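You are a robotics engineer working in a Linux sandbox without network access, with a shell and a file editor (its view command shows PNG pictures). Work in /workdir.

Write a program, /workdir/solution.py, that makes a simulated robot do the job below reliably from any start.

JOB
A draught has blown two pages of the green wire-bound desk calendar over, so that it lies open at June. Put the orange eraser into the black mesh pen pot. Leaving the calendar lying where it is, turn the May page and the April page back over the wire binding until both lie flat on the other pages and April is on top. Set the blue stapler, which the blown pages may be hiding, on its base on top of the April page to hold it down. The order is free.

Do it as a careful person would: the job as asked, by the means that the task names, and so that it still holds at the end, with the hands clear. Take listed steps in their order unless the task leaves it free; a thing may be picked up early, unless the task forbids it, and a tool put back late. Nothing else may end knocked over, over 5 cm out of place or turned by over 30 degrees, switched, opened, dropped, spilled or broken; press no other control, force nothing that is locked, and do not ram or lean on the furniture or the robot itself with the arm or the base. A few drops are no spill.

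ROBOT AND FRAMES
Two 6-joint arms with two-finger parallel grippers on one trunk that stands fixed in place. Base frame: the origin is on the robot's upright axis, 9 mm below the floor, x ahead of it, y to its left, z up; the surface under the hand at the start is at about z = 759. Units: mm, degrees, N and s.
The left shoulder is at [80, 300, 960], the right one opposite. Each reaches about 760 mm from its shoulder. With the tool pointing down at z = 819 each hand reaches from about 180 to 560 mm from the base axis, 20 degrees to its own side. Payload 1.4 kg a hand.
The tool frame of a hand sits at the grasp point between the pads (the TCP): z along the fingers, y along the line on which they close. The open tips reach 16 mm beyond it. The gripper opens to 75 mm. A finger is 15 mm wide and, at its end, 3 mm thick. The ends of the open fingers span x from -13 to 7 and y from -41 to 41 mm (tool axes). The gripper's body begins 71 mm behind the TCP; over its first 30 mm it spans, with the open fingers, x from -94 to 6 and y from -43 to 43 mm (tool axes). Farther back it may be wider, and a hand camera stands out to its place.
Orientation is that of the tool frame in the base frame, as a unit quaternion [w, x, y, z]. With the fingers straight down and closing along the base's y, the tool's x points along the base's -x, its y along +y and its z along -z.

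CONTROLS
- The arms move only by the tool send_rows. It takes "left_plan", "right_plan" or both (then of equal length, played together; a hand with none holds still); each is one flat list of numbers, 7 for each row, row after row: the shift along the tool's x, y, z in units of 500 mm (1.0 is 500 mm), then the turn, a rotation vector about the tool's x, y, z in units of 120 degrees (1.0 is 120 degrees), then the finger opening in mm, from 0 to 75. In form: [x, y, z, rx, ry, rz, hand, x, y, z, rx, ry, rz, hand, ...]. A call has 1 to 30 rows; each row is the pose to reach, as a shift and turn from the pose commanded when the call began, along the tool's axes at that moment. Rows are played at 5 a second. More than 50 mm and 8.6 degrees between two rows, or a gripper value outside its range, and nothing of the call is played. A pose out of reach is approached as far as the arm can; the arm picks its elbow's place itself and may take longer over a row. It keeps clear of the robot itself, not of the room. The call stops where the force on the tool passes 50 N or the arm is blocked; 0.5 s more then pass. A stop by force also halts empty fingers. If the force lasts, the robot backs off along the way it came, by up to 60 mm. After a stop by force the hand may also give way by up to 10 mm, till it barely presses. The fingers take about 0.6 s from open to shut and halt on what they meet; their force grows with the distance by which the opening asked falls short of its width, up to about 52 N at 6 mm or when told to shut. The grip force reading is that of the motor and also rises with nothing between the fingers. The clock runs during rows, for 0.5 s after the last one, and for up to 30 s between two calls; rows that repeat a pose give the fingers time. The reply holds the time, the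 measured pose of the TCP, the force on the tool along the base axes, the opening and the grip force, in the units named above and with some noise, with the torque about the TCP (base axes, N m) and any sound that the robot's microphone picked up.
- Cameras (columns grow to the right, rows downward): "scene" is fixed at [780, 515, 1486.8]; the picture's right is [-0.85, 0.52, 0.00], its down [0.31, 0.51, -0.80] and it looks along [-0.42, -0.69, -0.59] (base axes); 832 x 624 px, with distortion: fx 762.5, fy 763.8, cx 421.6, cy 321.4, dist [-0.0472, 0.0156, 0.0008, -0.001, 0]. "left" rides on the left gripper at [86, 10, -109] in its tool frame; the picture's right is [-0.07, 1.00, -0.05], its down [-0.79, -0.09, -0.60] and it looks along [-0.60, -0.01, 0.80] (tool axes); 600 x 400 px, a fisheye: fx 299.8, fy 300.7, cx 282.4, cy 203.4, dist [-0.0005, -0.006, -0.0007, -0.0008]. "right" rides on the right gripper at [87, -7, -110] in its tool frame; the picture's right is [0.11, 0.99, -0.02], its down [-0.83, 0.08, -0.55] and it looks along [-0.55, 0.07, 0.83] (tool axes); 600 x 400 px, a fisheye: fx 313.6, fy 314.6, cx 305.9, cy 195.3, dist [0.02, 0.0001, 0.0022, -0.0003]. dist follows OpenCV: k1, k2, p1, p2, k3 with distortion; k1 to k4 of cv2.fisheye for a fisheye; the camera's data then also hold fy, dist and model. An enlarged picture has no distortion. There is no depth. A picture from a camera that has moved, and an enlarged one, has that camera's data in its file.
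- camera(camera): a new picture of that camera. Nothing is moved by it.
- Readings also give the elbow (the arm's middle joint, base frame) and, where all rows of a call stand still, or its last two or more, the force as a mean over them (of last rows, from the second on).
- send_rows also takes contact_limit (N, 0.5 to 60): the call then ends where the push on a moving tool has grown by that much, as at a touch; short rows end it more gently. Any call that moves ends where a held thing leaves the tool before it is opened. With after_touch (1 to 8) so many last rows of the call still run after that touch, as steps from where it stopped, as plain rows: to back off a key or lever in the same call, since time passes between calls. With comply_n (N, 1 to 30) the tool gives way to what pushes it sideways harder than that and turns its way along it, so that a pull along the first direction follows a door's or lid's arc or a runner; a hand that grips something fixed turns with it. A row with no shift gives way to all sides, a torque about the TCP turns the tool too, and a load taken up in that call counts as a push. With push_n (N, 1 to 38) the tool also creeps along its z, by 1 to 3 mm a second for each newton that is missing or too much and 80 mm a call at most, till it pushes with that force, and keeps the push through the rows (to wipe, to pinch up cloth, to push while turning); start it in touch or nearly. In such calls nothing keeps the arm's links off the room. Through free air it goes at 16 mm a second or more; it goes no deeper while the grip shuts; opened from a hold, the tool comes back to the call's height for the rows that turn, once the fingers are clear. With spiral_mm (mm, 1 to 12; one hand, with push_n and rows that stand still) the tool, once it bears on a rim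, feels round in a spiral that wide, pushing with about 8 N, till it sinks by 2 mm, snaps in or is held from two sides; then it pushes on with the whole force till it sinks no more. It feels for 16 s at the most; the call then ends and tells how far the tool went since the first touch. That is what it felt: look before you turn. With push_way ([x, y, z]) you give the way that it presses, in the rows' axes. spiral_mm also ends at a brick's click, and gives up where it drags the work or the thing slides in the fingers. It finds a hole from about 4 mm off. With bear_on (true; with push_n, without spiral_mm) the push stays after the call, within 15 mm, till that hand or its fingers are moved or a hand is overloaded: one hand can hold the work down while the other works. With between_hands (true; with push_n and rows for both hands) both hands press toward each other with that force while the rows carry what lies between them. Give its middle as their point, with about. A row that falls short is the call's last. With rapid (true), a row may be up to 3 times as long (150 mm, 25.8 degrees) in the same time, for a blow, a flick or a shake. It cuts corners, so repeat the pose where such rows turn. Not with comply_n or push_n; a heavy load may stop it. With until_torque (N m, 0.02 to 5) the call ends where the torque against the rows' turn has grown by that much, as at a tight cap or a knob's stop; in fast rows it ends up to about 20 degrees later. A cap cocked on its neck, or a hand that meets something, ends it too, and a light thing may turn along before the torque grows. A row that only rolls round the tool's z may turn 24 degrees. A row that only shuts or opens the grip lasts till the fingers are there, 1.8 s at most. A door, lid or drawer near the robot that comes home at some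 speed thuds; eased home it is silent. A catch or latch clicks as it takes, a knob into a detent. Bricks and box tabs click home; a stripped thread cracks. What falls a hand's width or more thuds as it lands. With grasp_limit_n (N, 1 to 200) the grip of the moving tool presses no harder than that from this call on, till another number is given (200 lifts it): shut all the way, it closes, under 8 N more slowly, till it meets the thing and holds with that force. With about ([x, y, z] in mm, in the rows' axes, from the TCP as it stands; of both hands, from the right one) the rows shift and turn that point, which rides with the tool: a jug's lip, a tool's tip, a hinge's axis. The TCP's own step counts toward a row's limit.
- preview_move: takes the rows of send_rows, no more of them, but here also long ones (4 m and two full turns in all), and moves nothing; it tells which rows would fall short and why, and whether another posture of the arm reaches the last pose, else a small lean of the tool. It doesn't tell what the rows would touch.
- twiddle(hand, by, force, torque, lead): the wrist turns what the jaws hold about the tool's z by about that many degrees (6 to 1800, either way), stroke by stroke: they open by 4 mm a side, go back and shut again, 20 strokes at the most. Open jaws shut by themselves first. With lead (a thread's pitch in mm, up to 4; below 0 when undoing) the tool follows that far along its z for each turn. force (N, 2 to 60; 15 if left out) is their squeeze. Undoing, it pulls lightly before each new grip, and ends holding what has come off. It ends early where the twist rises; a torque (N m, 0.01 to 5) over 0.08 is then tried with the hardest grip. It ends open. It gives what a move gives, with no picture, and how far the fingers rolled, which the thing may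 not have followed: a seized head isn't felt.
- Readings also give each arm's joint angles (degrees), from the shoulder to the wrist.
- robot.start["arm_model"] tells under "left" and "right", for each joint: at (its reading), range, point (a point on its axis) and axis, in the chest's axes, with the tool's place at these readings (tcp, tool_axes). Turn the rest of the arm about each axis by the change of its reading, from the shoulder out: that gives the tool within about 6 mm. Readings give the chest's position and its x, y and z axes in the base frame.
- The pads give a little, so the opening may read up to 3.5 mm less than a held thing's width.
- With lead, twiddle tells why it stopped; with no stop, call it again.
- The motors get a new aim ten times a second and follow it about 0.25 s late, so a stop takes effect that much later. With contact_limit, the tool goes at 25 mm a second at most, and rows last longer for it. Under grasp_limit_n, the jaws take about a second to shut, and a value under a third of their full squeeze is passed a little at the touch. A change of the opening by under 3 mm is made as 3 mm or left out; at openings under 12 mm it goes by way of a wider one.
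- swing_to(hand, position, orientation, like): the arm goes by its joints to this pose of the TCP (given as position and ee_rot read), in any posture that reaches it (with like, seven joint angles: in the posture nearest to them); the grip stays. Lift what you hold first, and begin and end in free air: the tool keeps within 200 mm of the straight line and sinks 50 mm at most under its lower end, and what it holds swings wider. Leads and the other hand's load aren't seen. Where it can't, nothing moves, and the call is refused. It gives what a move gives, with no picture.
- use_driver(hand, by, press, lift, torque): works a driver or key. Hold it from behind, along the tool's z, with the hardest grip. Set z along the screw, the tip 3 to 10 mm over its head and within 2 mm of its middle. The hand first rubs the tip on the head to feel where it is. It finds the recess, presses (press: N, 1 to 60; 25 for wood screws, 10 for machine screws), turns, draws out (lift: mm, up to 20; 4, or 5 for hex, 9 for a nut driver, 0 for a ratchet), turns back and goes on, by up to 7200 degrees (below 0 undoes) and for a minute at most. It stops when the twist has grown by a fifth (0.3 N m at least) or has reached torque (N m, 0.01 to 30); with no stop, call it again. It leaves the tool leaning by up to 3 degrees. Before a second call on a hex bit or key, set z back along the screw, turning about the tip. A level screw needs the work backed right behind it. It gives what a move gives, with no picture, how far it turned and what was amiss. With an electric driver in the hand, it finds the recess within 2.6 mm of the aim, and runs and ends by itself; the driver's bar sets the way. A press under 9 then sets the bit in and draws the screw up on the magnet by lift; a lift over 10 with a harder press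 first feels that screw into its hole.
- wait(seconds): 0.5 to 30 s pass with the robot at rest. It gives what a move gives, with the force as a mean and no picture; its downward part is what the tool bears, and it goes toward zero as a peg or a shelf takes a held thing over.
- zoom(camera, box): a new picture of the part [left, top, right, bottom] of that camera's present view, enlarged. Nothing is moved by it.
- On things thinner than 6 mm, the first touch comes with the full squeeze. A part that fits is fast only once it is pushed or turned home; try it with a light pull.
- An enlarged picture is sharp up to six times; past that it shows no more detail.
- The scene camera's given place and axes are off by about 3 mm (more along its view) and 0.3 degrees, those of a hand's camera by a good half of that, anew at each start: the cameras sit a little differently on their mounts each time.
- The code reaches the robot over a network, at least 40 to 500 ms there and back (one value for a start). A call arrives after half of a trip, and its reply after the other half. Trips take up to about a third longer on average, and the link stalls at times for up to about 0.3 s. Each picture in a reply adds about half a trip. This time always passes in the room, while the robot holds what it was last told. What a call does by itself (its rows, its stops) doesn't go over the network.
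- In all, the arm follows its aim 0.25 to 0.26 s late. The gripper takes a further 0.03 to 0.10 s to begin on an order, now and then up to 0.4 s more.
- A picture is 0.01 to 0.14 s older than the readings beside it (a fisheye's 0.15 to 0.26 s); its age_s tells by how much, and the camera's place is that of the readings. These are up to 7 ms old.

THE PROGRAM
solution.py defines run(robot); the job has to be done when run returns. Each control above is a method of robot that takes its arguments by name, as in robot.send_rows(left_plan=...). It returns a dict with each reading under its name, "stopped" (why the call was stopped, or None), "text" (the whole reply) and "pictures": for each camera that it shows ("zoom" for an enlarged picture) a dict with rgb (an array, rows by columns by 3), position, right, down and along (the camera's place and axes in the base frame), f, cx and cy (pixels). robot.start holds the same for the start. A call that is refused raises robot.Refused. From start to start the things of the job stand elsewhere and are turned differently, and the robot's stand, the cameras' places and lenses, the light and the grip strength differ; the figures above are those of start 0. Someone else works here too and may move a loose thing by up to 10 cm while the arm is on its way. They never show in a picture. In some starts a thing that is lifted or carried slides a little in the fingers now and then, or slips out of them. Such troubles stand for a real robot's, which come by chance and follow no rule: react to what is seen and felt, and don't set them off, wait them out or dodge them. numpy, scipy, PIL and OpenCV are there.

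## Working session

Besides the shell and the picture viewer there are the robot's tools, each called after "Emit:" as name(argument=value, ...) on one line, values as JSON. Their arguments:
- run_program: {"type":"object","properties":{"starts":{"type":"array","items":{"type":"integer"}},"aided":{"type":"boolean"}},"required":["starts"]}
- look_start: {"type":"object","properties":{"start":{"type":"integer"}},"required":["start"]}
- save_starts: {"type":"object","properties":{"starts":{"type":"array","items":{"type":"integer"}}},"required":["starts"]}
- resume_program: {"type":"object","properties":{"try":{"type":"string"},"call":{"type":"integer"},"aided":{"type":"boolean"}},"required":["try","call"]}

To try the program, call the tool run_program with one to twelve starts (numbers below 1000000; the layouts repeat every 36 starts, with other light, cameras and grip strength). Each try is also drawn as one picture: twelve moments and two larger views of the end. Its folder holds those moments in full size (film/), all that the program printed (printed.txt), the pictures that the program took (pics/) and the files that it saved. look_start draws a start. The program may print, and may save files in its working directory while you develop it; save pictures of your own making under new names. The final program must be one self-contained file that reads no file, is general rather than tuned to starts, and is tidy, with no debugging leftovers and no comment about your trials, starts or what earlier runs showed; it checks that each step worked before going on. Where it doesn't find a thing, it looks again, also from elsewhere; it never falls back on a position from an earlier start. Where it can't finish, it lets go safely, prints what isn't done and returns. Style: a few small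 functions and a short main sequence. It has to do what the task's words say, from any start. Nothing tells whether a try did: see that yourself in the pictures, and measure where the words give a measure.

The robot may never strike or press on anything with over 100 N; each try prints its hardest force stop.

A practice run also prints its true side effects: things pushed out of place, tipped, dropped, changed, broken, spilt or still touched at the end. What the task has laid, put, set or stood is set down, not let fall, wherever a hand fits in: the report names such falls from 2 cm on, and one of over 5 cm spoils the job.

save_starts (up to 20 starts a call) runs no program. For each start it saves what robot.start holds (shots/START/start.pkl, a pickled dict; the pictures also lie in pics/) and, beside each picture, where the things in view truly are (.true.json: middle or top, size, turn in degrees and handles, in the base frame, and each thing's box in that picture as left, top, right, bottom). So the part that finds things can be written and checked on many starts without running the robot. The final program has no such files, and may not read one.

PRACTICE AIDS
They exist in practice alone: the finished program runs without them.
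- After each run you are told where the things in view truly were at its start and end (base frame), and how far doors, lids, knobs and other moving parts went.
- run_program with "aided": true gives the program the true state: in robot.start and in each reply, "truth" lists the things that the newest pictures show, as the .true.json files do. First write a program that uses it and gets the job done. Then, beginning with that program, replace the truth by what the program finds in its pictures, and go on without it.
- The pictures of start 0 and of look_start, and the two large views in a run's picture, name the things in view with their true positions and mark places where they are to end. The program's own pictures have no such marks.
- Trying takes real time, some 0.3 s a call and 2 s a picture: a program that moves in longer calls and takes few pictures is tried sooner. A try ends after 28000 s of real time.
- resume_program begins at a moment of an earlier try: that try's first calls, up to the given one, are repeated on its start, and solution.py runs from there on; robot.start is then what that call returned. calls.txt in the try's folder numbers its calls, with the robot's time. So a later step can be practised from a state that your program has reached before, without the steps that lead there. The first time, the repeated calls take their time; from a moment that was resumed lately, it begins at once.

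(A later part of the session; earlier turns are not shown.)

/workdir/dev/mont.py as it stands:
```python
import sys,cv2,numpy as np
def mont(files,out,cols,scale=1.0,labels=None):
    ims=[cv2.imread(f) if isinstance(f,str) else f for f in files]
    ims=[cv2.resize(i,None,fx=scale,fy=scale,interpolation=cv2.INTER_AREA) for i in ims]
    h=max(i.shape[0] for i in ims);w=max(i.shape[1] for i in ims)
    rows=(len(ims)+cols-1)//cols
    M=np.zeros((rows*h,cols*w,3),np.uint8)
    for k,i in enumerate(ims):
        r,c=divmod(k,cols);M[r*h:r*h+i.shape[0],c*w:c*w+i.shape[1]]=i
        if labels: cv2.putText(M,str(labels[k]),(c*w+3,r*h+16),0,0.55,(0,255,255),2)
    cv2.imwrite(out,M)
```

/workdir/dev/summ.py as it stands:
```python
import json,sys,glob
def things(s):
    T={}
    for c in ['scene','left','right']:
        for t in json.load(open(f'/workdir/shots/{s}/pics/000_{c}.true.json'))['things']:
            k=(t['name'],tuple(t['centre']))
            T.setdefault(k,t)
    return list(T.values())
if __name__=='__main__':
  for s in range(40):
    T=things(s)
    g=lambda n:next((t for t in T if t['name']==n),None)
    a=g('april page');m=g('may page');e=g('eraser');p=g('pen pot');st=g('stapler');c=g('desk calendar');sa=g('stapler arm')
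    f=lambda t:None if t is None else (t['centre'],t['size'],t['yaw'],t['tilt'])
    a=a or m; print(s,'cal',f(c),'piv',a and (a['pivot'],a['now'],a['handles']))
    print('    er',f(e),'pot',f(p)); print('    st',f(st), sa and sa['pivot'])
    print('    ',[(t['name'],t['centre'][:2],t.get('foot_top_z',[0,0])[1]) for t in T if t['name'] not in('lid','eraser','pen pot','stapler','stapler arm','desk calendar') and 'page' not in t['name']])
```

View /workdir/dev/m1.png

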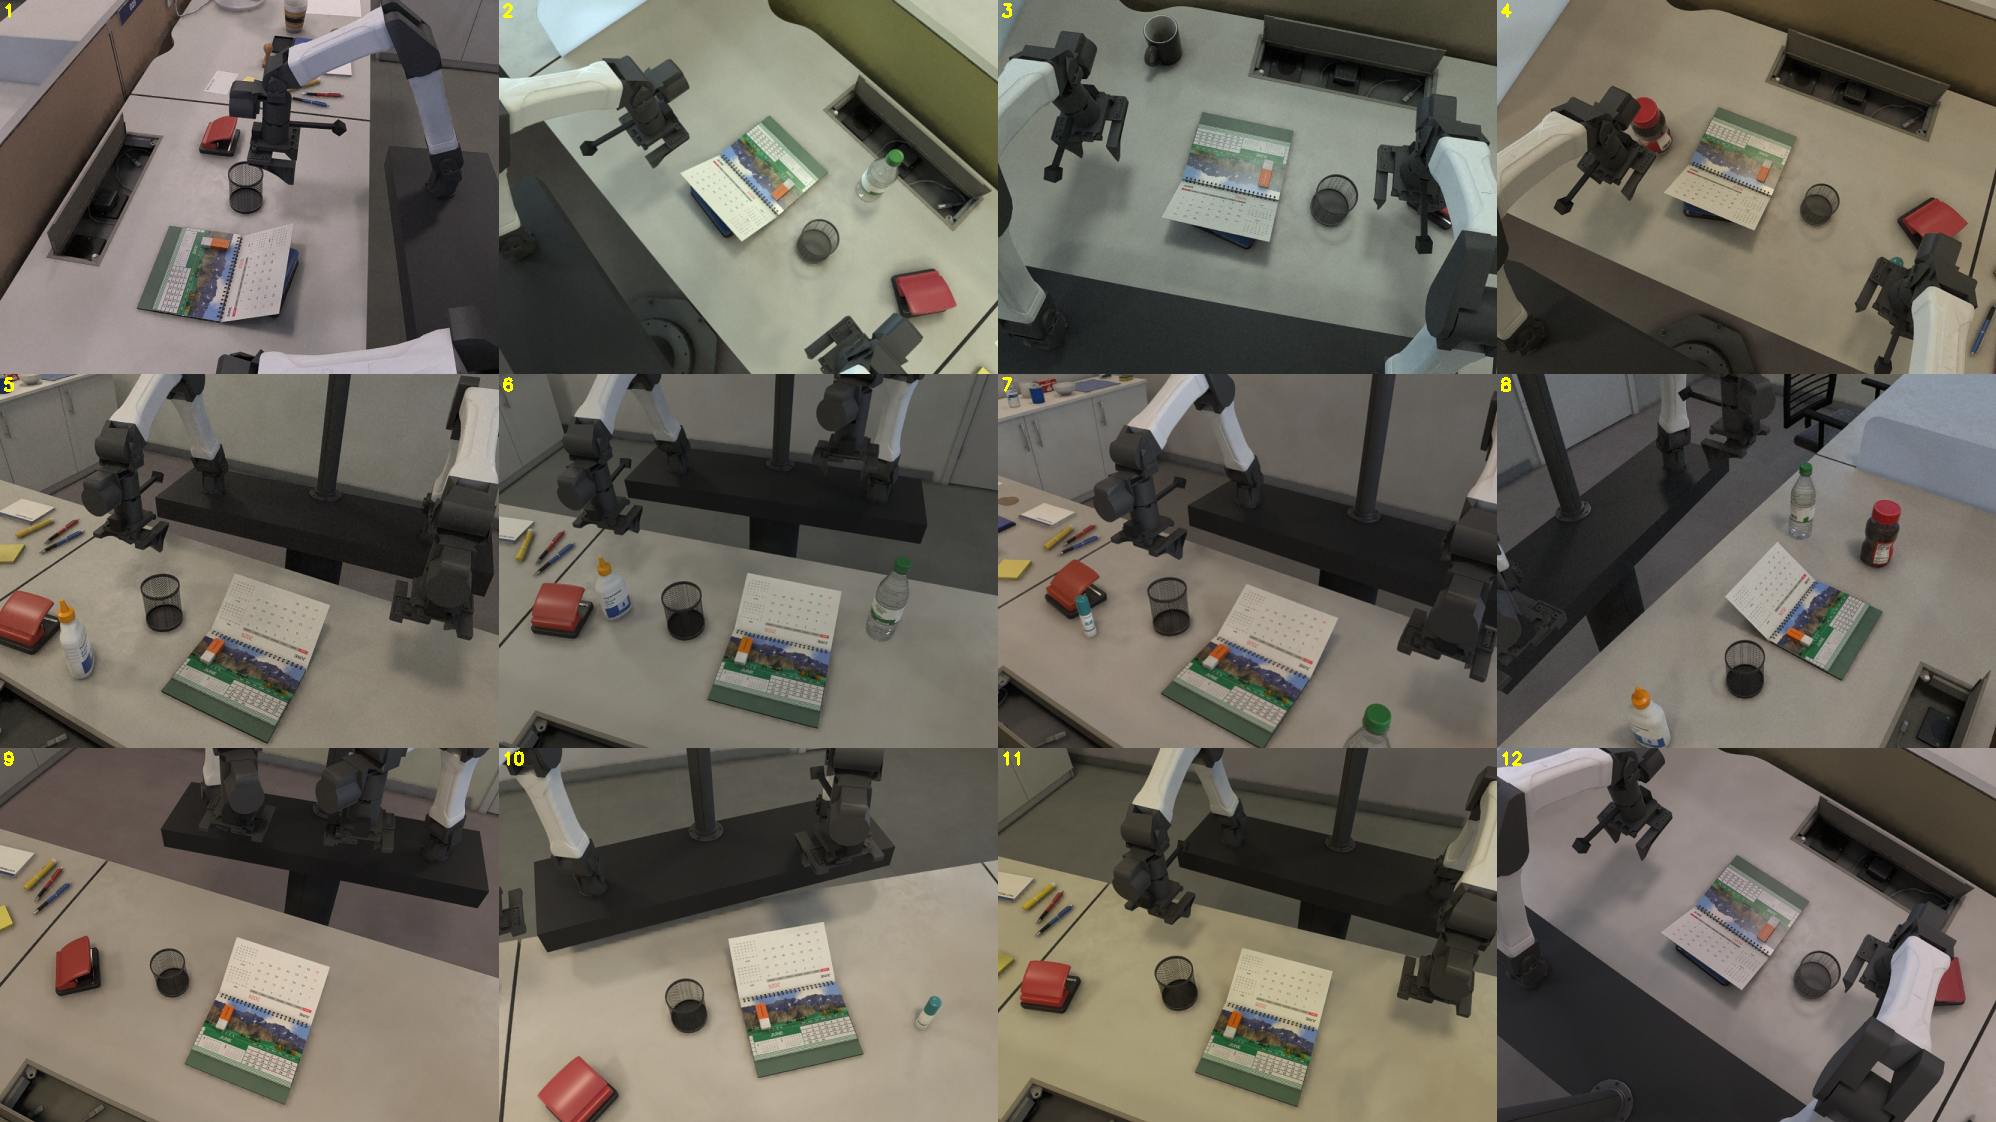

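```bash
cd /workdir/dev; python3 -c "
from mont import *
mont([f'../shots/{s}/pics/000_scene.png' for s in range(13,37)],'m1.png',6,0.4,list(range(13,37)))
import pickle
for s in range(36):
    d=pickle.load(open(f'../shots/{s}/start.pkl','rb'))
    print(s,d['left_position'],d['right_position'],d['left_ee_rot'],d['chest position'],d['pictures']['scene']['position'],d['pictures']['scene']['f'])
d=pickle.load(open(f'../shots/0/start.pkl','rb'))
print(d.keys()); print(d['arm_model']); print(d['text']); print({k:v for k,v in d['pictures']['left'].items() if k!='rgb'})
"; python3 summ.py | sed 's/\.0//g' | grep "^     \[" | sed "s/('pen'[^)]*),\?//g; s/('hole punch lever'[^)]*),\?//g;s/('highlighter'[^)]*),\?//g;s/('sticky notes'[^)]*),\?//g; s/sparkling water //g" | tr -d "'" | awk '{print NR-1,$0}' | sed -n 10,36p
```

```text
0 [398.4, 299.1, 884.8] [398.8, -303.3, 884.5] [0.003, 0.005, 1.0, 0.004] [-0.1, -0.1, 959.9] [ 780.   515.  1486.8] 762.5
1 [396.6, 298.4, 885.6] [396.9, -303.1, 884.5] [-0.001, 0.004, 1.0, -0.001] [-0.1, 0.1, 960.2] [ 402.5  459.4 1607.1] 773.5
2 [395.2, 297.6, 886.6] [397.1, -296.9, 883.9] [-0.004, 0.004, 1.0, -0.003] [-0.0, -0.0, 960.1] [ 333.1 -148.8 1721.9] 682.8
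3 [397.3, 296.8, 885.6] [393.5, -299.5, 884.4] [0.0, 0.005, 1.0, -0.004] [-0.0, -0.0, 960.1] [ 121.5  -58.1 1702.8] 754.3
4 [397.4, 300.8, 885.6] [398.8, -299.7, 884.8] [0.001, 0.001, 1.0, -0.003] [0.1, -0.1, 960.0] [ 284.7  -72.9 1726.7] 696.3
5 [397.5, 300.7, 885.3] [397.1, -299.9, 884.2] [0.002, 0.0, 1.0, -0.004] [0.1, 0.2, 960.0] [1051.4  227.6 1423.1] 719.1
6 [268.3, 198.3, 1034.3] [397.7, -302.7, 884.3] [0.002, 0.002, 1.0, -0.002] [0.2, 0.0, 960.0] [1059.5  193.2 1460. ] 657.8
7 [397.7, 302.3, 885.9] [398.2, -299.2, 884.3] [0.002, 0.0, 1.0, 0.002] [0.0, -0.2, 960.1] [ 996.7  316.  1403.2] 737.5
8 [292.3, 164.5, 1025.5] [272.5, -446.6, 1021.9] [0.003, 0.0, 1.0, 0.002] [0.1, -0.1, 960.1] [ 772.4 -624.  1563. ] 773.1
9 [263.5, 69.8, 1023.2] [295.9, -150.9, 1022.5] [0.0, 0.0, 1.0, -0.006] [0.1, -0.2, 960.1] [ 945.1   27.4 1551.9] 660.7
10 [299.0, 147.5, 1023.9] [279.1, -439.0, 1020.4] [0.0, 0.001, 1.0, -0.004] [0.0, 0.0, 959.9] [ 864.3 -186.1 1588.8] 748.5
11 [397.2, 299.6, 885.0] [397.0, -299.6, 884.3] [0.0, 0.004, 1.0, 0.003] [-0.1, -0.0, 960.0] [ 967.5  151.8 1570.2] 672.9
12 [397.4, 300.9, 885.4] [397.4, -300.0, 884.7] [0.002, 0.002, 1.0, 0.0] [-0.1, -0.1, 960.0] [ 149.7 -163.2 1709.4] 695.2
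13 [397.0, 301.0, 885.7] [397.8, -300.8, 884.6] [0.001, 0.0, 1.0, -0.004] [-0.1, 0.1, 960.1] [ 239.   -12.1 1706.9] 779.0
14 [397.1, 301.1, 888.4] [396.1, -299.7, 886.2] [0.002, 0.0, 1.0, -0.002] [0.1, -0.1, 960.0] [1062.3 -131.7 1364.7] 705.9
15 [398.0, 299.0, 885.5] [393.8, -297.3, 884.7] [0.004, 0.005, 1.0, 0.003] [0.1, -0.0, 960.0] [ 904.5   63.2 1502.9] 672.2
16 [396.9, 298.6, 884.2] [399.4, -300.9, 884.2] [0.0, 0.004, 1.0, -0.002] [-0.2, -0.1, 960.1] [ 240.9   32.9 1713. ] 804.5
17 [392.8, 300.3, 889.1] [396.7, -299.8, 884.5] [-0.009, 0.004, 1.0, 0.003] [0.1, 0.0, 960.0] [ 884.9  302.2 1469.1] 638.4
18 [398.8, 298.8, 885.8] [398.0, -300.6, 884.9] [0.004, 0.003, 1.0, -0.004] [-0.1, -0.2, 959.9] [1007.4  111.7 1491.8] 655.2
19 [395.5, 301.9, 886.0] [393.4, -301.6, 884.1] [-0.003, 0.001, 1.0, 0.003] [0.0, -0.1, 959.9] [ 786.9 -558.3 1345. ] 788.6
20 [246.4, 118.6, 1032.6] [246.0, -116.0, 1033.4] [0.003, 0.002, 1.0, 0.001] [0.0, 0.1, 960.1] [  96.   627.9 1141. ] 783.7
21 [398.0, 299.9, 884.9] [396.7, -300.6, 882.4] [0.003, 0.0, 1.0, -0.003] [-0.0, -0.0, 960.0] [ 121.7  -50.6 1713. ] 804.5
22 [397.3, 300.6, 885.2] [396.9, -301.0, 884.0] [0.002, 0.001, 1.0, -0.003] [-0.1, -0.0, 959.9] [ 151.6  -44.3 1670.5] 788.6
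23 [311.4, 301.8, 1032.8] [276.8, -187.2, 1033.4] [0.012, 0.002, 1.0, 0.003] [0.1, 0.1, 960.1] [ 912.4 1080.8 1187.8] 788.6
24 [393.0, 300.3, 888.4] [397.2, -299.6, 883.4] [-0.009, 0.003, 1.0, 0.002] [-0.0, 0.1, 960.0] [ 735.6 -271.5 1605.8] 750.7
25 [393.4, 299.3, 891.8] [398.3, -299.1, 887.8] [-0.007, 0.005, 1.0, 0.004] [0.2, -0.1, 960.1] [1343.8  309.6 1503.1] 780.8
26 [399.7, 300.5, 885.4] [396.4, -299.7, 884.4] [0.005, 0.005, 1.0, 0.006] [-0.2, 0.1, 960.1] [ 794.6  424.8 1544.8] 770.9
27 [397.6, 303.3, 885.7] [396.5, -299.4, 884.1] [0.002, -0.001, 1.0, 0.004] [-0.0, 0.0, 959.8] [  16.7  656.3 1136. ] 820.6
28 [395.8, 303.2, 886.6] [396.5, -299.6, 884.5] [-0.002, 0.0, 1.0, 0.004] [-0.0, 0.1, 959.9] [1138.8   54.  1425.6] 689.3
29 [398.2, 300.5, 885.4] [397.3, -300.2, 884.3] [0.004, -0.001, 1.0, -0.003] [-0.0, -0.1, 960.1] [ 224.1  444.5 1567.4] 547.2
30 [396.5, 299.4, 884.7] [397.9, -299.9, 884.2] [-0.001, 0.005, 1.0, 0.003] [0.1, -0.0, 960.0] [ 846.3 -256.4 1573.7] 728.1
31 [399.4, 303.0, 886.0] [398.4, -301.2, 884.7] [0.005, 0.0, 1.0, 0.004] [-0.1, 0.0, 960.1] [ 185.2  190.5 1679.9] 690.1
32 [231.0, 145.9, 1034.3] [396.7, -299.8, 884.0] [0.003, 0.001, 1.0, -0.002] [0.1, -0.1, 960.0] [ 297.4  497.2 1478.5] 666.0
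33 [397.8, 297.8, 885.5] [398.7, -299.6, 885.0] [0.003, 0.004, 1.0, -0.003] [-0.0, 0.1, 960.1] [1064.4  -67.  1874.6] 780.8
34 [398.9, 299.1, 885.7] [397.1, -300.7, 884.6] [0.003, 0.003, 1.0, -0.003] [0.0, 0.2, 960.0] [ 324.4 -410.4 1625.1] 796.5
35 [397.0, 299.5, 885.4] [397.6, -303.0, 884.6] [0.001, 0.002, 1.0, -0.003] [-0.1, -0.2, 960.1] [ 239.8  415.9 1622.2] 560.3
dict_keys(['stopped', 'text', 't', 'left_position', 'left_ee_rot', 'left_wrist_force', 'left_torque', 'left_opening', 'left_gripper_force', 'left_joint angles', 'left_elbow', 'right_position', 'right_ee_rot', 'right_wrist_force', 'right_torque', 'right_opening', 'right_gripper_force', 'right_joint angles', 'right_elbow', 'chest position', 'chest axes', 'pictures', 'arm_model'])
{'left': {'at': [0.35, 26.73, 0.0, 93.25, 59.67, 90.37, -0.28], 'range': [[-148.0, 173.0], [-88.0, 118.0], [0.0, 0.0], [2.0, 175.0], [-88.0, 88.0], [2.0, 178.0], [-118.0, 118.0]], 'point': [[60.0, 300.0, -40.9], [80.0, 299.9, 0.0], [80.0, 299.9, 0.0], [198.8, 299.1, 235.8], [440.9, 297.7, 165.3], [480.9, 297.4, 91.6], [441.6, 297.9, 56.0]], 'axis': [[0.0, 0.0, -1.0], [0.0061, 1.0, 0.0], [0.0, 0.0, 0.0], [0.0061, 1.0, 0.0], [0.0061, 1.0, 0.0], [1.0, -0.0061, 0.0062], [-0.0062, -0.0063, 1.0]], 'slides': [False, False, False, False, False, False, False], 'tcp': [398.4, 299.2, -75.2], 'tool_axes': [[-0.9999, 0.0109, -0.0062], [0.0108, 0.9999, 0.0064], [0.0062, 0.0063, -1.0]]}, 'right': {'at': [-0.32, 26.7, 0.0, 93.34, 59.46, 90.37, -0.23], 'range': [[-148.0, 173.0], [-88.0, 118.0], [0.0, 0.0], [2.0, 175.0], [-88.0, 88.0], [2.0, 178.0], [-118.0, 118.0]], 'point': [[60.0, -300.0, -40.9], [80.0, -300.1, 0.0], [80.0, -300.1, 0.0], [198.6, -300.7, 235.8], [440.7, -302.1, 165.1], [480.9, -302.3, 91.5], [441.7, -302.3, 55.8]], 'axis': [[0.0, 0.0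, 1.0], [0.0055, 1.0, 0.0], [0.0, 0.0, 0.0], [0.0055, 1.0, 0.0], [0.0055, 1.0, 0.0], [-1.0, 0.0055, -0.0086], [0.0085, -0.0065, -0.9999]], 'slides': [False, False, False, False, False, False, False], 'tcp': [398.8, -303.1, -75.5], 'tool_axes': [[-1.0, 0.0015, -0.0086], [0.0016, 1.0, -0.0065], [0.0085, -0.0065, -0.9999]]}}
t: 0.0
left_position: [398.4, 299.1, 884.8]
left_ee_rot: [0.003, 0.005, 1.0, 0.004]
left_wrist_force: [1.0, -0.5, -0.5]
left_torque: [0.03, 0.03, -0.01]
left_opening: 75.0
left_gripper_force: 0.0
left_joint angles: [0.3, 26.7, 0.0, 93.2, 59.7, 90.4, -0.3]
left_elbow: [199.0, 298.9, 1195.9]
right_position: [398.8, -303.3, 884.5]
right_ee_rot: [0.004, 0.001, 1.0, -0.003]
right_wrist_force: [0.1, -0.8, -0.2]
right_torque: [0.01, 0.02, 0.03]
right_opening: 75.0
right_gripper_force: 0.0
right_joint angles: [-0.3, 26.7, 0.0, 93.3, 59.5, 90.4, -0.2]
right_elbow: [199.0, -301.0, 1195.8]
chest position: [-0.1, -0.1, 959.9]
chest axes: [[1.0, 0.0, 0.0], [0.0, 1.0, 0.0], [0.0, 0.0, 1.0]]
{'position': array([311.3, 308.7, 991.6]), 'right': array([0.084 , 0.9949, 0.0556]), 'down': array([ 0.7893, -0.1005,  0.6056]), 'along': array([ 0.6081, -0.007 , -0.7938]), 'f': 299.8, 'cx': 282.4, 'cy': 203.4, 'fy': 300.7, 'dist': array([-0.0005, -0.006 , -0.0007, -0.0008]), 'model': 'fisheye', 'age_s': 0.185}
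9      []
10      [ ]
11      [ (glue bottle, [742, 244], 933), (hole punch, [661, -501], 794)]
12      [ (hole punch, [565, -442], 795)]
13      [(bottle, [568, 355], 961),  (mug, [612, -247], 843), (hole punch, [599, -402], 784), ]
14      [ (hole punch, [577, -446], 789)]
15      [(bottle, [574, -193], 967),  (hole punch, [562, -416], 790)]
16      [ (calendar stand, [530, 105], 0)]
17      [ (hole punch, [537, -351], 780), (coffee jar, [622, 412], 907)]
18      [ (hole punch, [613, -316], 783)]
19      [ (hole punch, [616, -339], 778)]
20      []
21      [ (hole punch, [535, -467], 790)]
22      [ (hole punch, [577, -413], 781), (bottle, [663, 286], 958)]
23      []
24      [(glue stick, [467, 314], 850),  (hole punch, [568, -408], 790)]
25      [ (hole punch, [586, -422], 783), (bottle, [666, -325], 960)]
26      []
27      [(bottle, [539, 395], 964), ]
28      [(glue stick, [504, 259], 847), (mug, [538, -417], 845), (coffee jar, [710, -332], 913),   (hole punch, [636, -553], 786)]
29      [(bottle, [635, -415], 970),  (bottle, [694, 198], 970), (hole punch, [582, -527], 793)]
30      [ (hole punch, [666, -364], 778), (bottle, [706, 349], 955)]
31      [(coffee jar, [622, 326], 914),  (hole punch, [614, -359], 787)]
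32      [(mug, [552, -391], 836),   (hole punch, [720, -403], 777),  (bottle, [558, 313], 954)]
33      [ (hole punch, [630, -443], 789)]
34      [ (hole punch, [673, -345], 792), ]
35      [ (hole punch, [521, -505], 796)]
```

View /workdir/dev/m1.png

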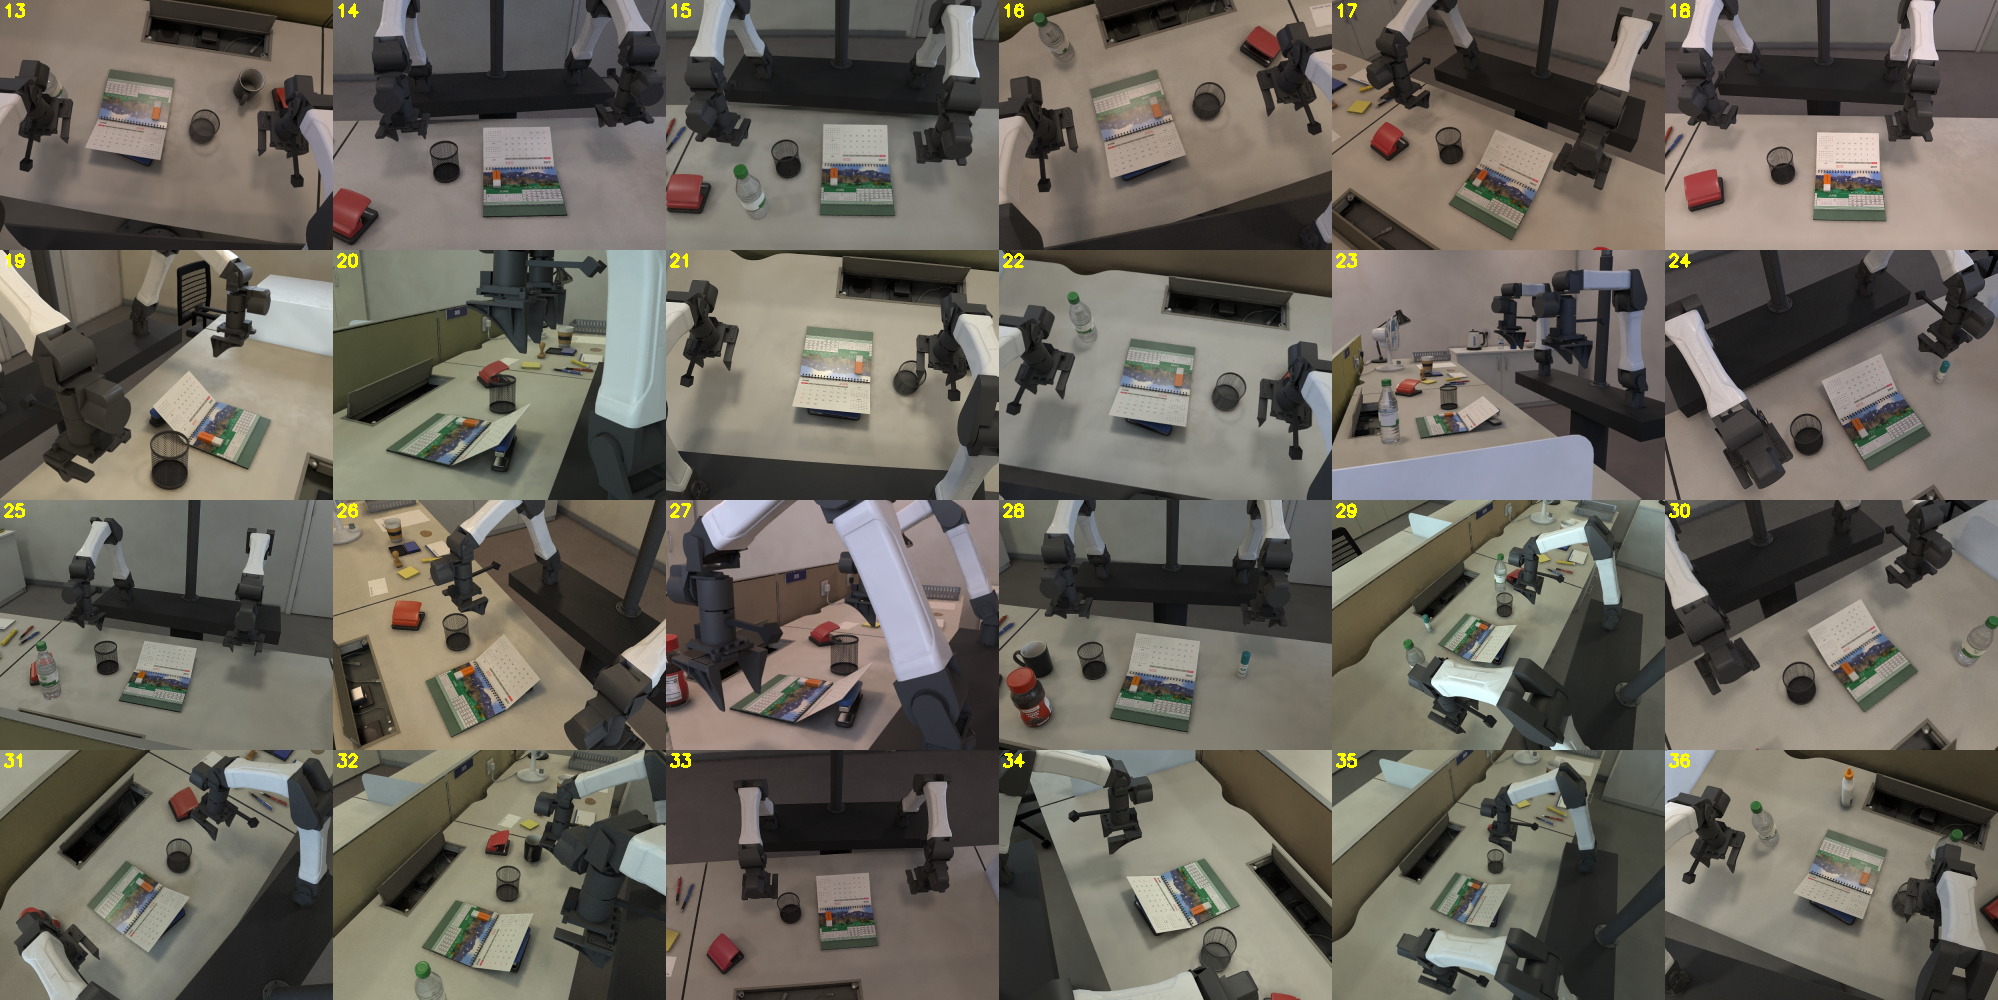

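```bash
cd /workdir; cat > dev/base0.py <<'E'
import numpy as np, cv2, pickle
from scipy.spatial.transform import Rotation as Rot, Slerp
np.set_printoptions(precision=1,suppress=True)
DOWN=np.diag([-1.,1,-1])
def Rz(d): return Rot.from_euler('z',d,degrees=True).as_matrix()
def Ry(d): return Rot.from_euler('y',d,degrees=True).as_matrix()
def Rx(d): return Rot.from_euler('x',d,degrees=True).as_matrix()
class Arm:
    def __init__(s,robot,h):
        s.robot=robot;s.h=h;s.take(robot.start);s.open=75 if robot.start[h+'_opening']>70 else 0
    def take(s,r):
        s.r=r;s.p=np.array(r[s.h+'_position']);s.R=Rot.from_quat(r[s.h+'_ee_rot'],scalar_first=True).as_matrix()
    def path(s,poses,op=None,step=40,hold=0,**kw):
        if op is not None:s.open=op
        rows=[];p0,R0=s.p,s.R
        for p,R in poses:
            p=np.array(p,float);rv=Rot.from_matrix(R0.T@R).as_rotvec()
            n=max(1,int(np.ceil(max(np.linalg.norm(p-p0)/step,np.degrees(np.linalg.norm(rv))/7.5))))
            for k in range(1,n+1): rows.append((p0+(p-p0)*k/n,R0@Rot.from_rotvec(rv*k/n).as_matrix()))
            p0,R0=p,R
        rows+=[rows[-1]]*hold
        pb,Rb=s.p,s.R
        while rows:
            ch,rows=rows[:30],rows[30:]
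            plan=[]
            for p,R in ch: plan+=[*(Rb.T@(p-pb)/500),*(Rot.from_matrix(Rb.T@R).as_rotvec(degrees=True)/120),s.open]
            r=s.robot.send_rows(**{s.h+'_plan':[float(x) for x in plan]},**kw);s.take(r)
            pb,Rb=ch[-1]
            if r['stopped']:break
        print(s.h,'t',r['t'],'goal',p0,'err',s.p-p0,'rerr',Rot.from_matrix(s.R@R0.T).as_rotvec(degrees=True),'F',r[s.h+'_wrist_force'],'op',r[s.h+'_opening'],r['stopped'] or '')
        return r
    def go(s,p,R=None,**kw): return s.path([(p,s.R if R is None else R)],**kw)
    def grip(s,op,n=1,**kw):
        s.open=op;r=s.robot.send_rows(**{s.h+'_plan':[0,0,0,0,0,0,op]*n},**kw);s.take(r);print('grip',r[s.h+'_opening'],r[s.h+'_gripper_force'],r['stopped']);return r
def proj(c,P):
    P=np.atleast_2d(P).astype(float);R=np.array([c['right'],c['down'],c['along']]);X=(P-c['position'])@R.T
    K=np.array([[c['f'],0,c['cx']],[0,c.get('fy',c['f']),c['cy']],[0,0,1]])
    if c.get('model')=='fisheye': return cv2.fisheye.projectPoints(X[None],np.zeros(3),np.zeros(3),K,np.array(c['dist']))[0][0]
    return cv2.projectPoints(X,np.zeros(3),np.zeros(3),K,np.array(c.get('dist',np.zeros(5))))[0][:,0]
def zoom_at(robot,c,P,r):
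    u=proj(c,P)[0];w=r*c['f']/np.linalg.norm(np.array(P)-c['position']);H,W=c['rgb'].shape[:2]
    b=[max(0,u[0]-w*4/3),max(0,u[1]-w),min(W,u[0]+w*4/3),min(H,u[1]+w)]
    return robot.zoom(camera='scene',box=[int(x) for x in b])
def tr(r,n):
    t=r['truth']; t=t['things'] if isinstance(t,dict) else t
    return next((x for x in t if x['name']==n),None)
E
cat dev/base0.py > solution.py; cat >> solution.py <<'E'
def run(robot):
    sc=robot.start['pictures']['scene']
    L,A=Arm(robot,'left'),Arm(robot,'right')
    cal=tr(robot.start,'desk calendar');ap=tr(robot.start,'may page')
    piv=np.array(ap['pivot'])
    r=zoom_at(robot,sc,piv+[20,0,20],170); print(r['text'],r.keys(),{k:v for k,v in r['pictures']['zoom'].items() if k!='rgb'},r['pictures']['zoom']['rgb'].shape)
    zoom_at(robot,sc,tr(robot.start,'eraser')['centre'],60)
    zoom_at(robot,sc,tr(robot.start,'pen pot')['centre'],80)
    r=A.go(A.p+[0,0,140],DOWN);print(r['text'],r['pictures'].keys())
    A.go([piv[0]-60,piv[1]-60,1000],DOWN)
    robot.camera(camera='right')
    zoom_at(robot,sc,A.p+[0,0,70],130)
    A.go([piv[0]+40,piv[1]-70,880],DOWN)
    robot.camera(camera='right')
    zoom_at(robot,sc,A.p+[0,0,70],130)
    A.go(A.p,Rz(80)@DOWN,op=22)
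    zoom_at(robot,sc,A.p+[0,0,70],130)
    robot.camera(camera='right')
    A.go([piv[0]-140,piv[1],920],DOWN,op=75)
    robot.camera(camera='right')
E
```

```text
(no output)
```

Emit:
run_program(starts=[14], aided=true)

```text
start 14: the program ran to its end; ended at 15 s after 15 calls; force stops 0; side effects: none; picture: runs/003_start14/film.png
truly, at the start (base frame, mm): eraser middle [476.0, -61.0, 769.0], turned -5.0 degrees; pen pot middle [423.0, -207.0, 802.0], turned -95.0 degrees; april page middle [374.0, 18.0, 795.0], turned to 148.0 degrees (shut 0.0, open 335.0); may page middle [375.0, 18.0, 796.0], turned to 148.0 degrees (shut 0.0, open 335.0); stapler middle [340.0, 33.0, 769.0], turned -99.0 degrees; desk calendar middle [515.0, 6.0, 758.0], turned 85.0 degrees; hole punch lever middle [568.0, -441.0, 807.0], turned to -0.0 degrees (shut 0.0, open 16.0); hole punch middle [577.0, -446.0, 771.0], turned -119.0 degrees; stapler arm middle [340.0, 32.0, 793.0], turned to -0.0 degrees (shut 0.0, open 9.0); june page middle [501.0, 7.0, 763.0], turned to 0.2 degrees (shut 0.0, open 335.0); july page middle [501.0, 7.0, 763.0], turned to 0.2 degrees (shut 0.0, open 335.0); august page middle [501.0, 7.0, 762.0], turned to 0.1 degrees (shut 0.0, open 335.0); september page middle [501.0, 7.0, 762.0], turned to 0.1 degrees (shut 0.0, open 335.0); october page middle [501.0, 7.0, 762.0], turned to 0.1 degrees (shut 0.0, open 335.0); november page middle [501.0, 7.0, 761.0], turned to 0.0 degrees (shut 0.0, open 335.0); december page middle [501.0, 7.0, 761.0], turned to -0.0 degrees (shut 0.0, open 335.0)
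truly, at the end (base frame, mm): eraser middle [476.0, -61.0, 769.0], turned -5.0 degrees; pen pot middle [423.0, -207.0, 802.0], turned -95.0 degrees; april page middle [374.0, 18.0, 795.0], turned to 148.0 degrees (shut 0.0, open 335.0); may page middle [375.0, 18.0, 796.0], turned to 148.0 degrees (shut 0.0, open 335.0); stapler middle [340.0, 33.0, 769.0], turned -99.0 degrees; desk calendar middle [515.0, 6.0, 758.0], turned 85.0 degrees; stapler arm middle [340.0, 32.0, 793.0], turned to -0.0 degrees (shut 0.0, open 9.0); june page middle [501.0, 7.0, 763.0], turned to 0.2 degrees (shut 0.0, open 335.0); july page middle [501.0, 7.0, 763.0], turned to 0.2 degrees (shut 0.0, open 335.0); august page middle [501.0, 7.0, 762.0], turned to 0.1 degrees (shut 0.0, open 335.0); september page middle [501.0, 7.0, 762.0], turned to 0.1 degrees (shut 0.0, open 335.0); october page middle [501.0, 7.0, 762.0], turned to 0.1 degrees (shut 0.0, open 335.0); november page middle [501.0, 7.0, 761.0], turned to 0.0 degrees (shut 0.0, open 335.0); december page middle [501.0, 7.0, 761.0], turned to -0.0 degrees (shut 0.0, open 335.0); calendar stand middle [517.0, 6.0, 756.0], turned to -0.0 degrees (shut 0.0, open 24.0); calendar base middle [585.0, 0.0, 757.0], turned to -0.0 degrees (shut 0.0, open 74.0)
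truly, parts that move: april page turns from 0 (shut) to 335 (open) degrees: 148 at the start, 148 to 148 on the way, 148 at the end; may page turns from 0 (shut) to 335 (open) degrees: 148 at the start, 148 to 148 on the way, 148 at the end; hole punch lever turns from 0 (shut) to 16 (open) degrees: -0 at the start, -0 to -0 on the way, -0 at the end; stapler arm turns from 0 (shut) to 9 (open) degrees: -0 at the start, -0 to -0 on the way, -0 at the end; june page turns from 0 (shut) to 335 (open) degrees: 0.2 at the start, 0.2 to 0.2 on the way, 0.2 at the end; july page turns from 0 (shut) to 335 (open) degrees: 0.2 at the start, 0.2 to 0.2 on the way, 0.2 at the end; august page turns from 0 (shut) to 335 (open) degrees: 0.1 at the start, 0.1 to 0.1 on the way, 0.1 at the end; september page turns from 0 (shut) to 335 (open) degrees: 0.1 at the start, 0.1 to 0.1 on the way, 0.1 at the end
2.21 times; it has an f, cx and cy of its own dict_keys(['stopped', 'text', '2.21 times; it has an f, cx and cy of its own', 'truth', 'pictures']) {'position': array([1062.3, -131.7, 1364.7]), 'right': array([0.1, 1. , 0. ]), 'down': array([ 0.5, -0.1, -0.8]), 'along': array([-0.8,  0.1, -0.6]), 'f': 1559.7, 'cx': 259.3, 'cy': 41.7, 'age_s': 0.043} (627, 832, 3)
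right t 3.3 goal [ 396.1 -299.7 1026.2] err [ -2.1  -1.9 -19.5] rerr [-0.1  0.6  0. ] F [-1.6, 0.7, -1.9] op 74.9 
t: 3.3
left_position: [397.1, 301.4, 888.4]
left_ee_rot: [0.002, 0.0, 1.0, -0.002]
left_wrist_force: [-0.6, -0.5, -0.4]
left_torque: [0.02, 0.0, 0.0]
left_opening: 74.9
left_gripper_force: 0.0
left_joint angles: [-0.4, 26.4, 0.0, 92.8, 60.6, 89.7, -0.3]
left_elbow: [197.0, 300.8, 1196.2]
right_position: [394.0, -301.6, 1006.7]
right_ee_rot: [-0.005, 0.0, 1.0, -0.001]
right_wrist_force: [-1.6, 0.7, -1.9]
right_torque: [-0.03, -0.09, 0.06]
right_opening: 74.9
right_gripper_force: 0.1
right_joint angles: [-0.2, 25.3, 0.0, 67.5, 87.8, 90.1, -0.2]
right_elbow: [193.2, -299.8, 1198.9]
right hand out of reach, approached as far as the arm can: row 4 (row 4: joint 4 at its end (1 is at the shoulder); short by 13.0 mm and 0.0 degrees)
right joints allow a turn about the tool's z of: [120.0, -120.0]
chest position: [0.1, -0.1, 960.0]
chest axes: [[1.0, 0.0, 0.0], [0.0, 1.0, 0.0], [0.0, 0.0, 1.0]] dict_keys([])
right t 5.2 goal [ 373.  -47. 1000.] err [   7.8 -109.1    8.1] rerr [ 0.2 -0.9  0.5] F [-4.2, -1.7, -3.1] op 74.9 
right t 8.2 goal [473. -57. 880.] err [-11.3 -12.4  14.2] rerr [ 0.2 -0.5 -0.1] F [-7.1, -3.8, -1.6] op 74.9 
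right t 10.8 goal [461.7 -69.4 894.2] err [-0.7  0.5  2.4] rerr [  1.   -0.6 -69.8] F [-11.7, -7.2, -1.4] op 21.6 
right t 13.9 goal [293.  13. 920.] err [ 0.7  0.5 -6.2] rerr [-0.5  0.7  0.7] F [4.0, 4.3, 0.1] op 74.9
```

```bash
cd /workdir; ls runs/003_start14 runs/003_start14/pics runs/003_start14/film; cut -c1-300 runs/003_start14/calls.txt; cd dev; python3 -c "
from mont import *
import glob
f=sorted(glob.glob('../runs/003_start14/pics/*.png'));f=[x for x in f if '000_' not in x]
mont(f,'m1.png',4,0.6,[x[-14:] for x in f])
"
```

```text
runs/003_start14:
calls.txt
film
film.png
pics
printed.txt
solution.py

runs/003_start14/film:
00_0s.png
01_0s.png
02_5s.png
03_5s.png
04_5s.png
05_5s.png
06_11s.png
07_11s.png
08_11s.png
09_11s.png
10_15s.png
11_15s.png

runs/003_start14/pics:
000_left.json
000_left.png
000_right.json
000_right.png
000_scene.json
000_scene.png
001_zoom.json
001_zoom.png
002_zoom.json
002_zoom.png
003_zoom.json
003_zoom.png
007_right.json
007_right.png
008_zoom.json
008_zoom.png
010_right.json
010_right.png
011_zoom.json
011_zoom.png
014_zoom.json
014_zoom.png
015_right.json
015_right.png
017_right.json
017_right.png
1 0.2 s zoom
2 0.8 s zoom
3 1.4 s zoom
4 3.3 s send_rows
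5 5.2 s send_rows
6 5.5 s camera
7 6.1 s zoom
8 8.2 s send_rows
9 8.6 s camera
10 9.1 s zoom
11 10.8 s send_rows
12 11.2 s zoom
13 11.8 s camera
14 13.9 s send_rows
15 14.2 s camera
```

View /workdir/dev/m1.png

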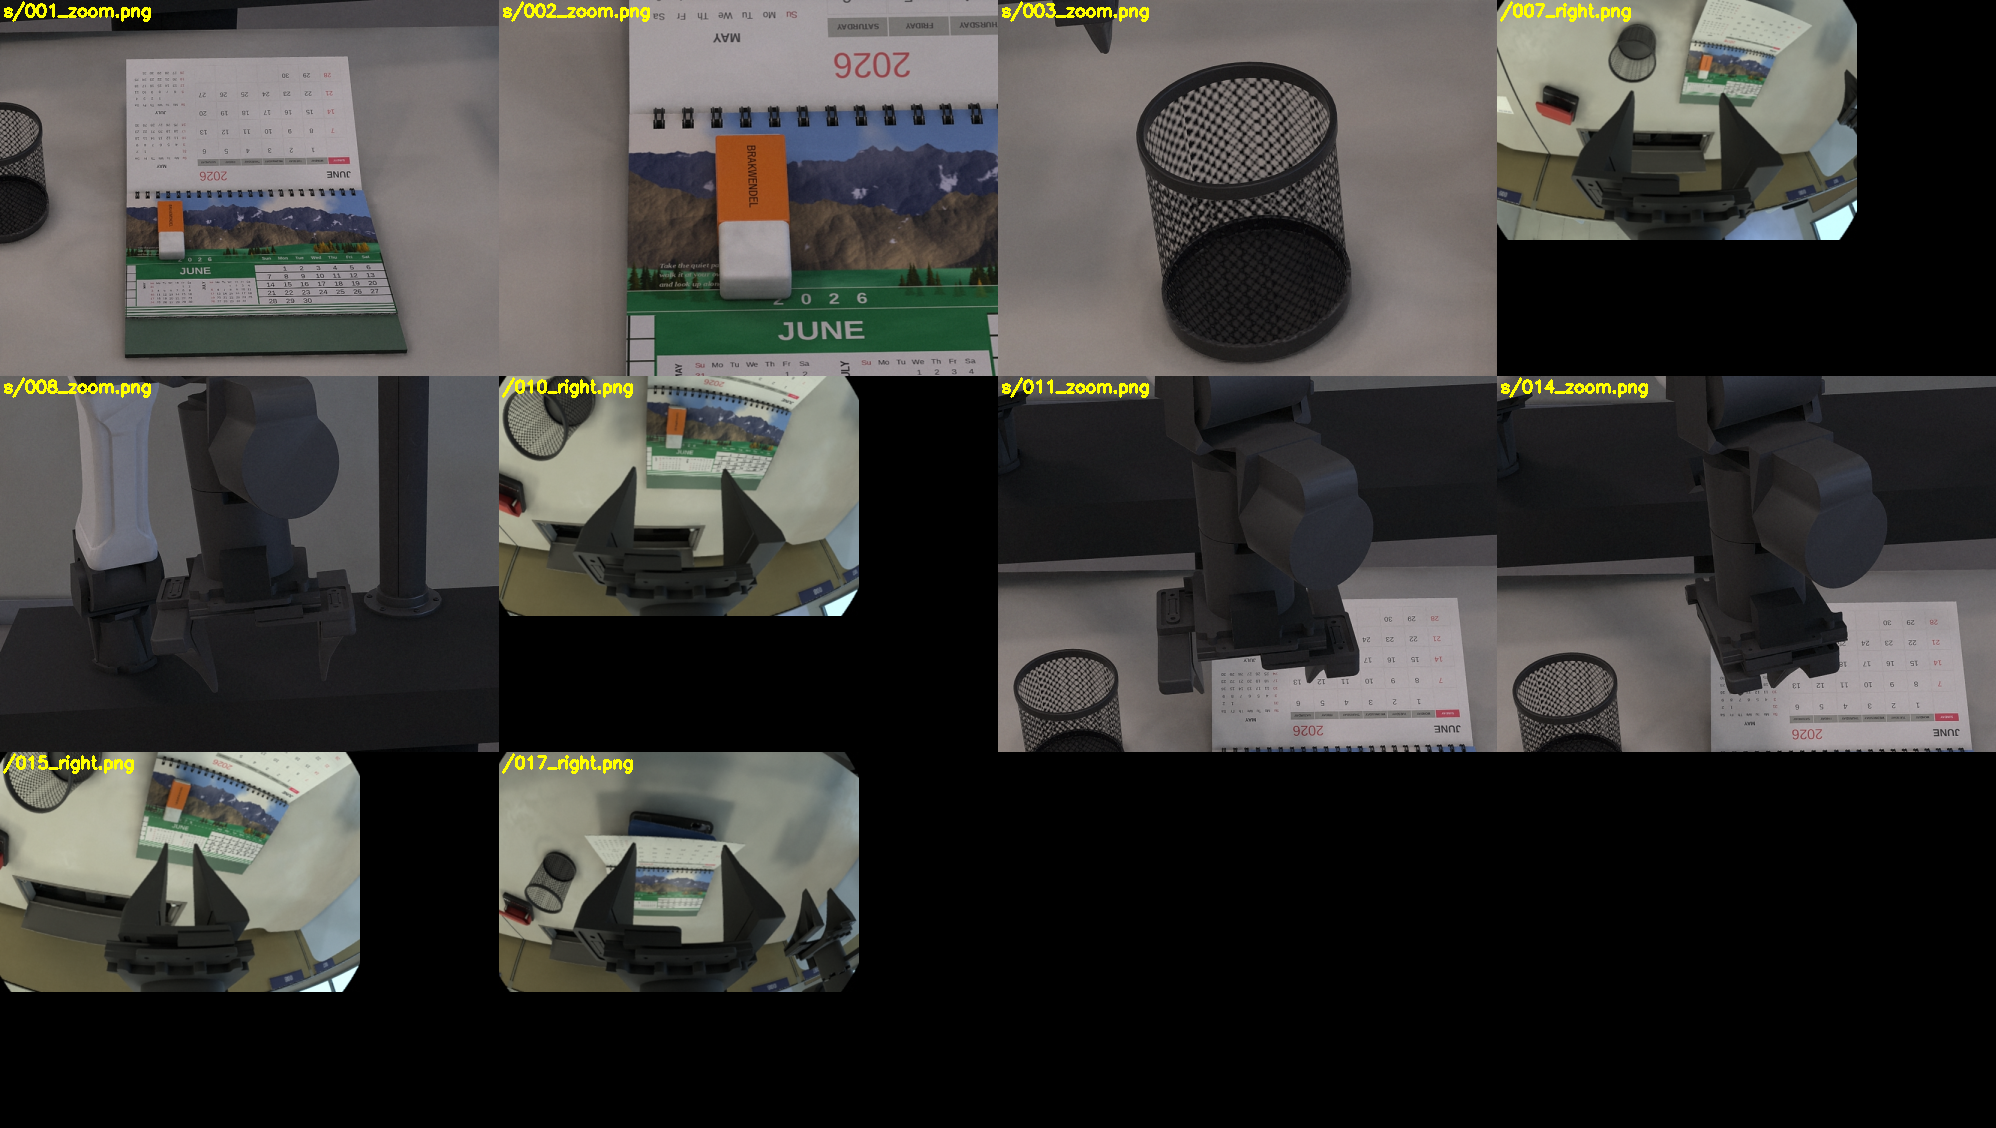

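```bash
cd /workdir; python3 - <<'E'
s=open('dev/base0.py').read()
s=s.replace("            pb,Rb=ch[-1]\n","            pb,Rb=ch[-1];odd(r)\n")
s+='''
def odd(r):
    for l in r['text'].split('\\n'):
        if not l.startswith(('t:','left_','right_','chest')) and 'joints allow' not in l: print('   >',l)
'''
open('dev/base0.py','w').write(s)
E
cat dev/base0.py > solution.py; cat >> solution.py <<'E'
def run(robot):
    sc=robot.start['pictures']['scene']
    L,A=Arm(robot,'left'),Arm(robot,'right')
    ap=tr(robot.start,'may page')
    piv=np.array(ap['pivot'])
    r=A.go(A.p+[0,0,80],DOWN)
    A.go([piv[0]-60,piv[1]-60,1000],DOWN)
    A.go([piv[0]+40,piv[1]-70,900],DOWN)
    A.go(A.p,Rz(80)@DOWN,op=22)
    A.go(A.p,Rz(90)@DOWN)
    zoom_at(robot,sc,A.p+[0,0,70],130)
    A.go([380,0,950],Ry(-40)@Rz(90)@DOWN,op=75)
    zoom_at(robot,sc,A.p+[-40,0,50],120)
    A.go([380,0,950],Ry(-40)@DOWN)
    A.grip(22)
    zoom_at(robot,sc,A.p+[-40,0,50],120)
    A.go([420,-100,880],Ry(20)@Rz(90)@DOWN)
    zoom_at(robot,sc,A.p+[20,0,50],120)
    A.go([420,-100,880],Ry(25)@DOWN)
    zoom_at(robot,sc,A.p+[20,0,50],120)
    robot.zoom(camera='right',box=[150,50,450,250])
E
```

```text
(no output)
```

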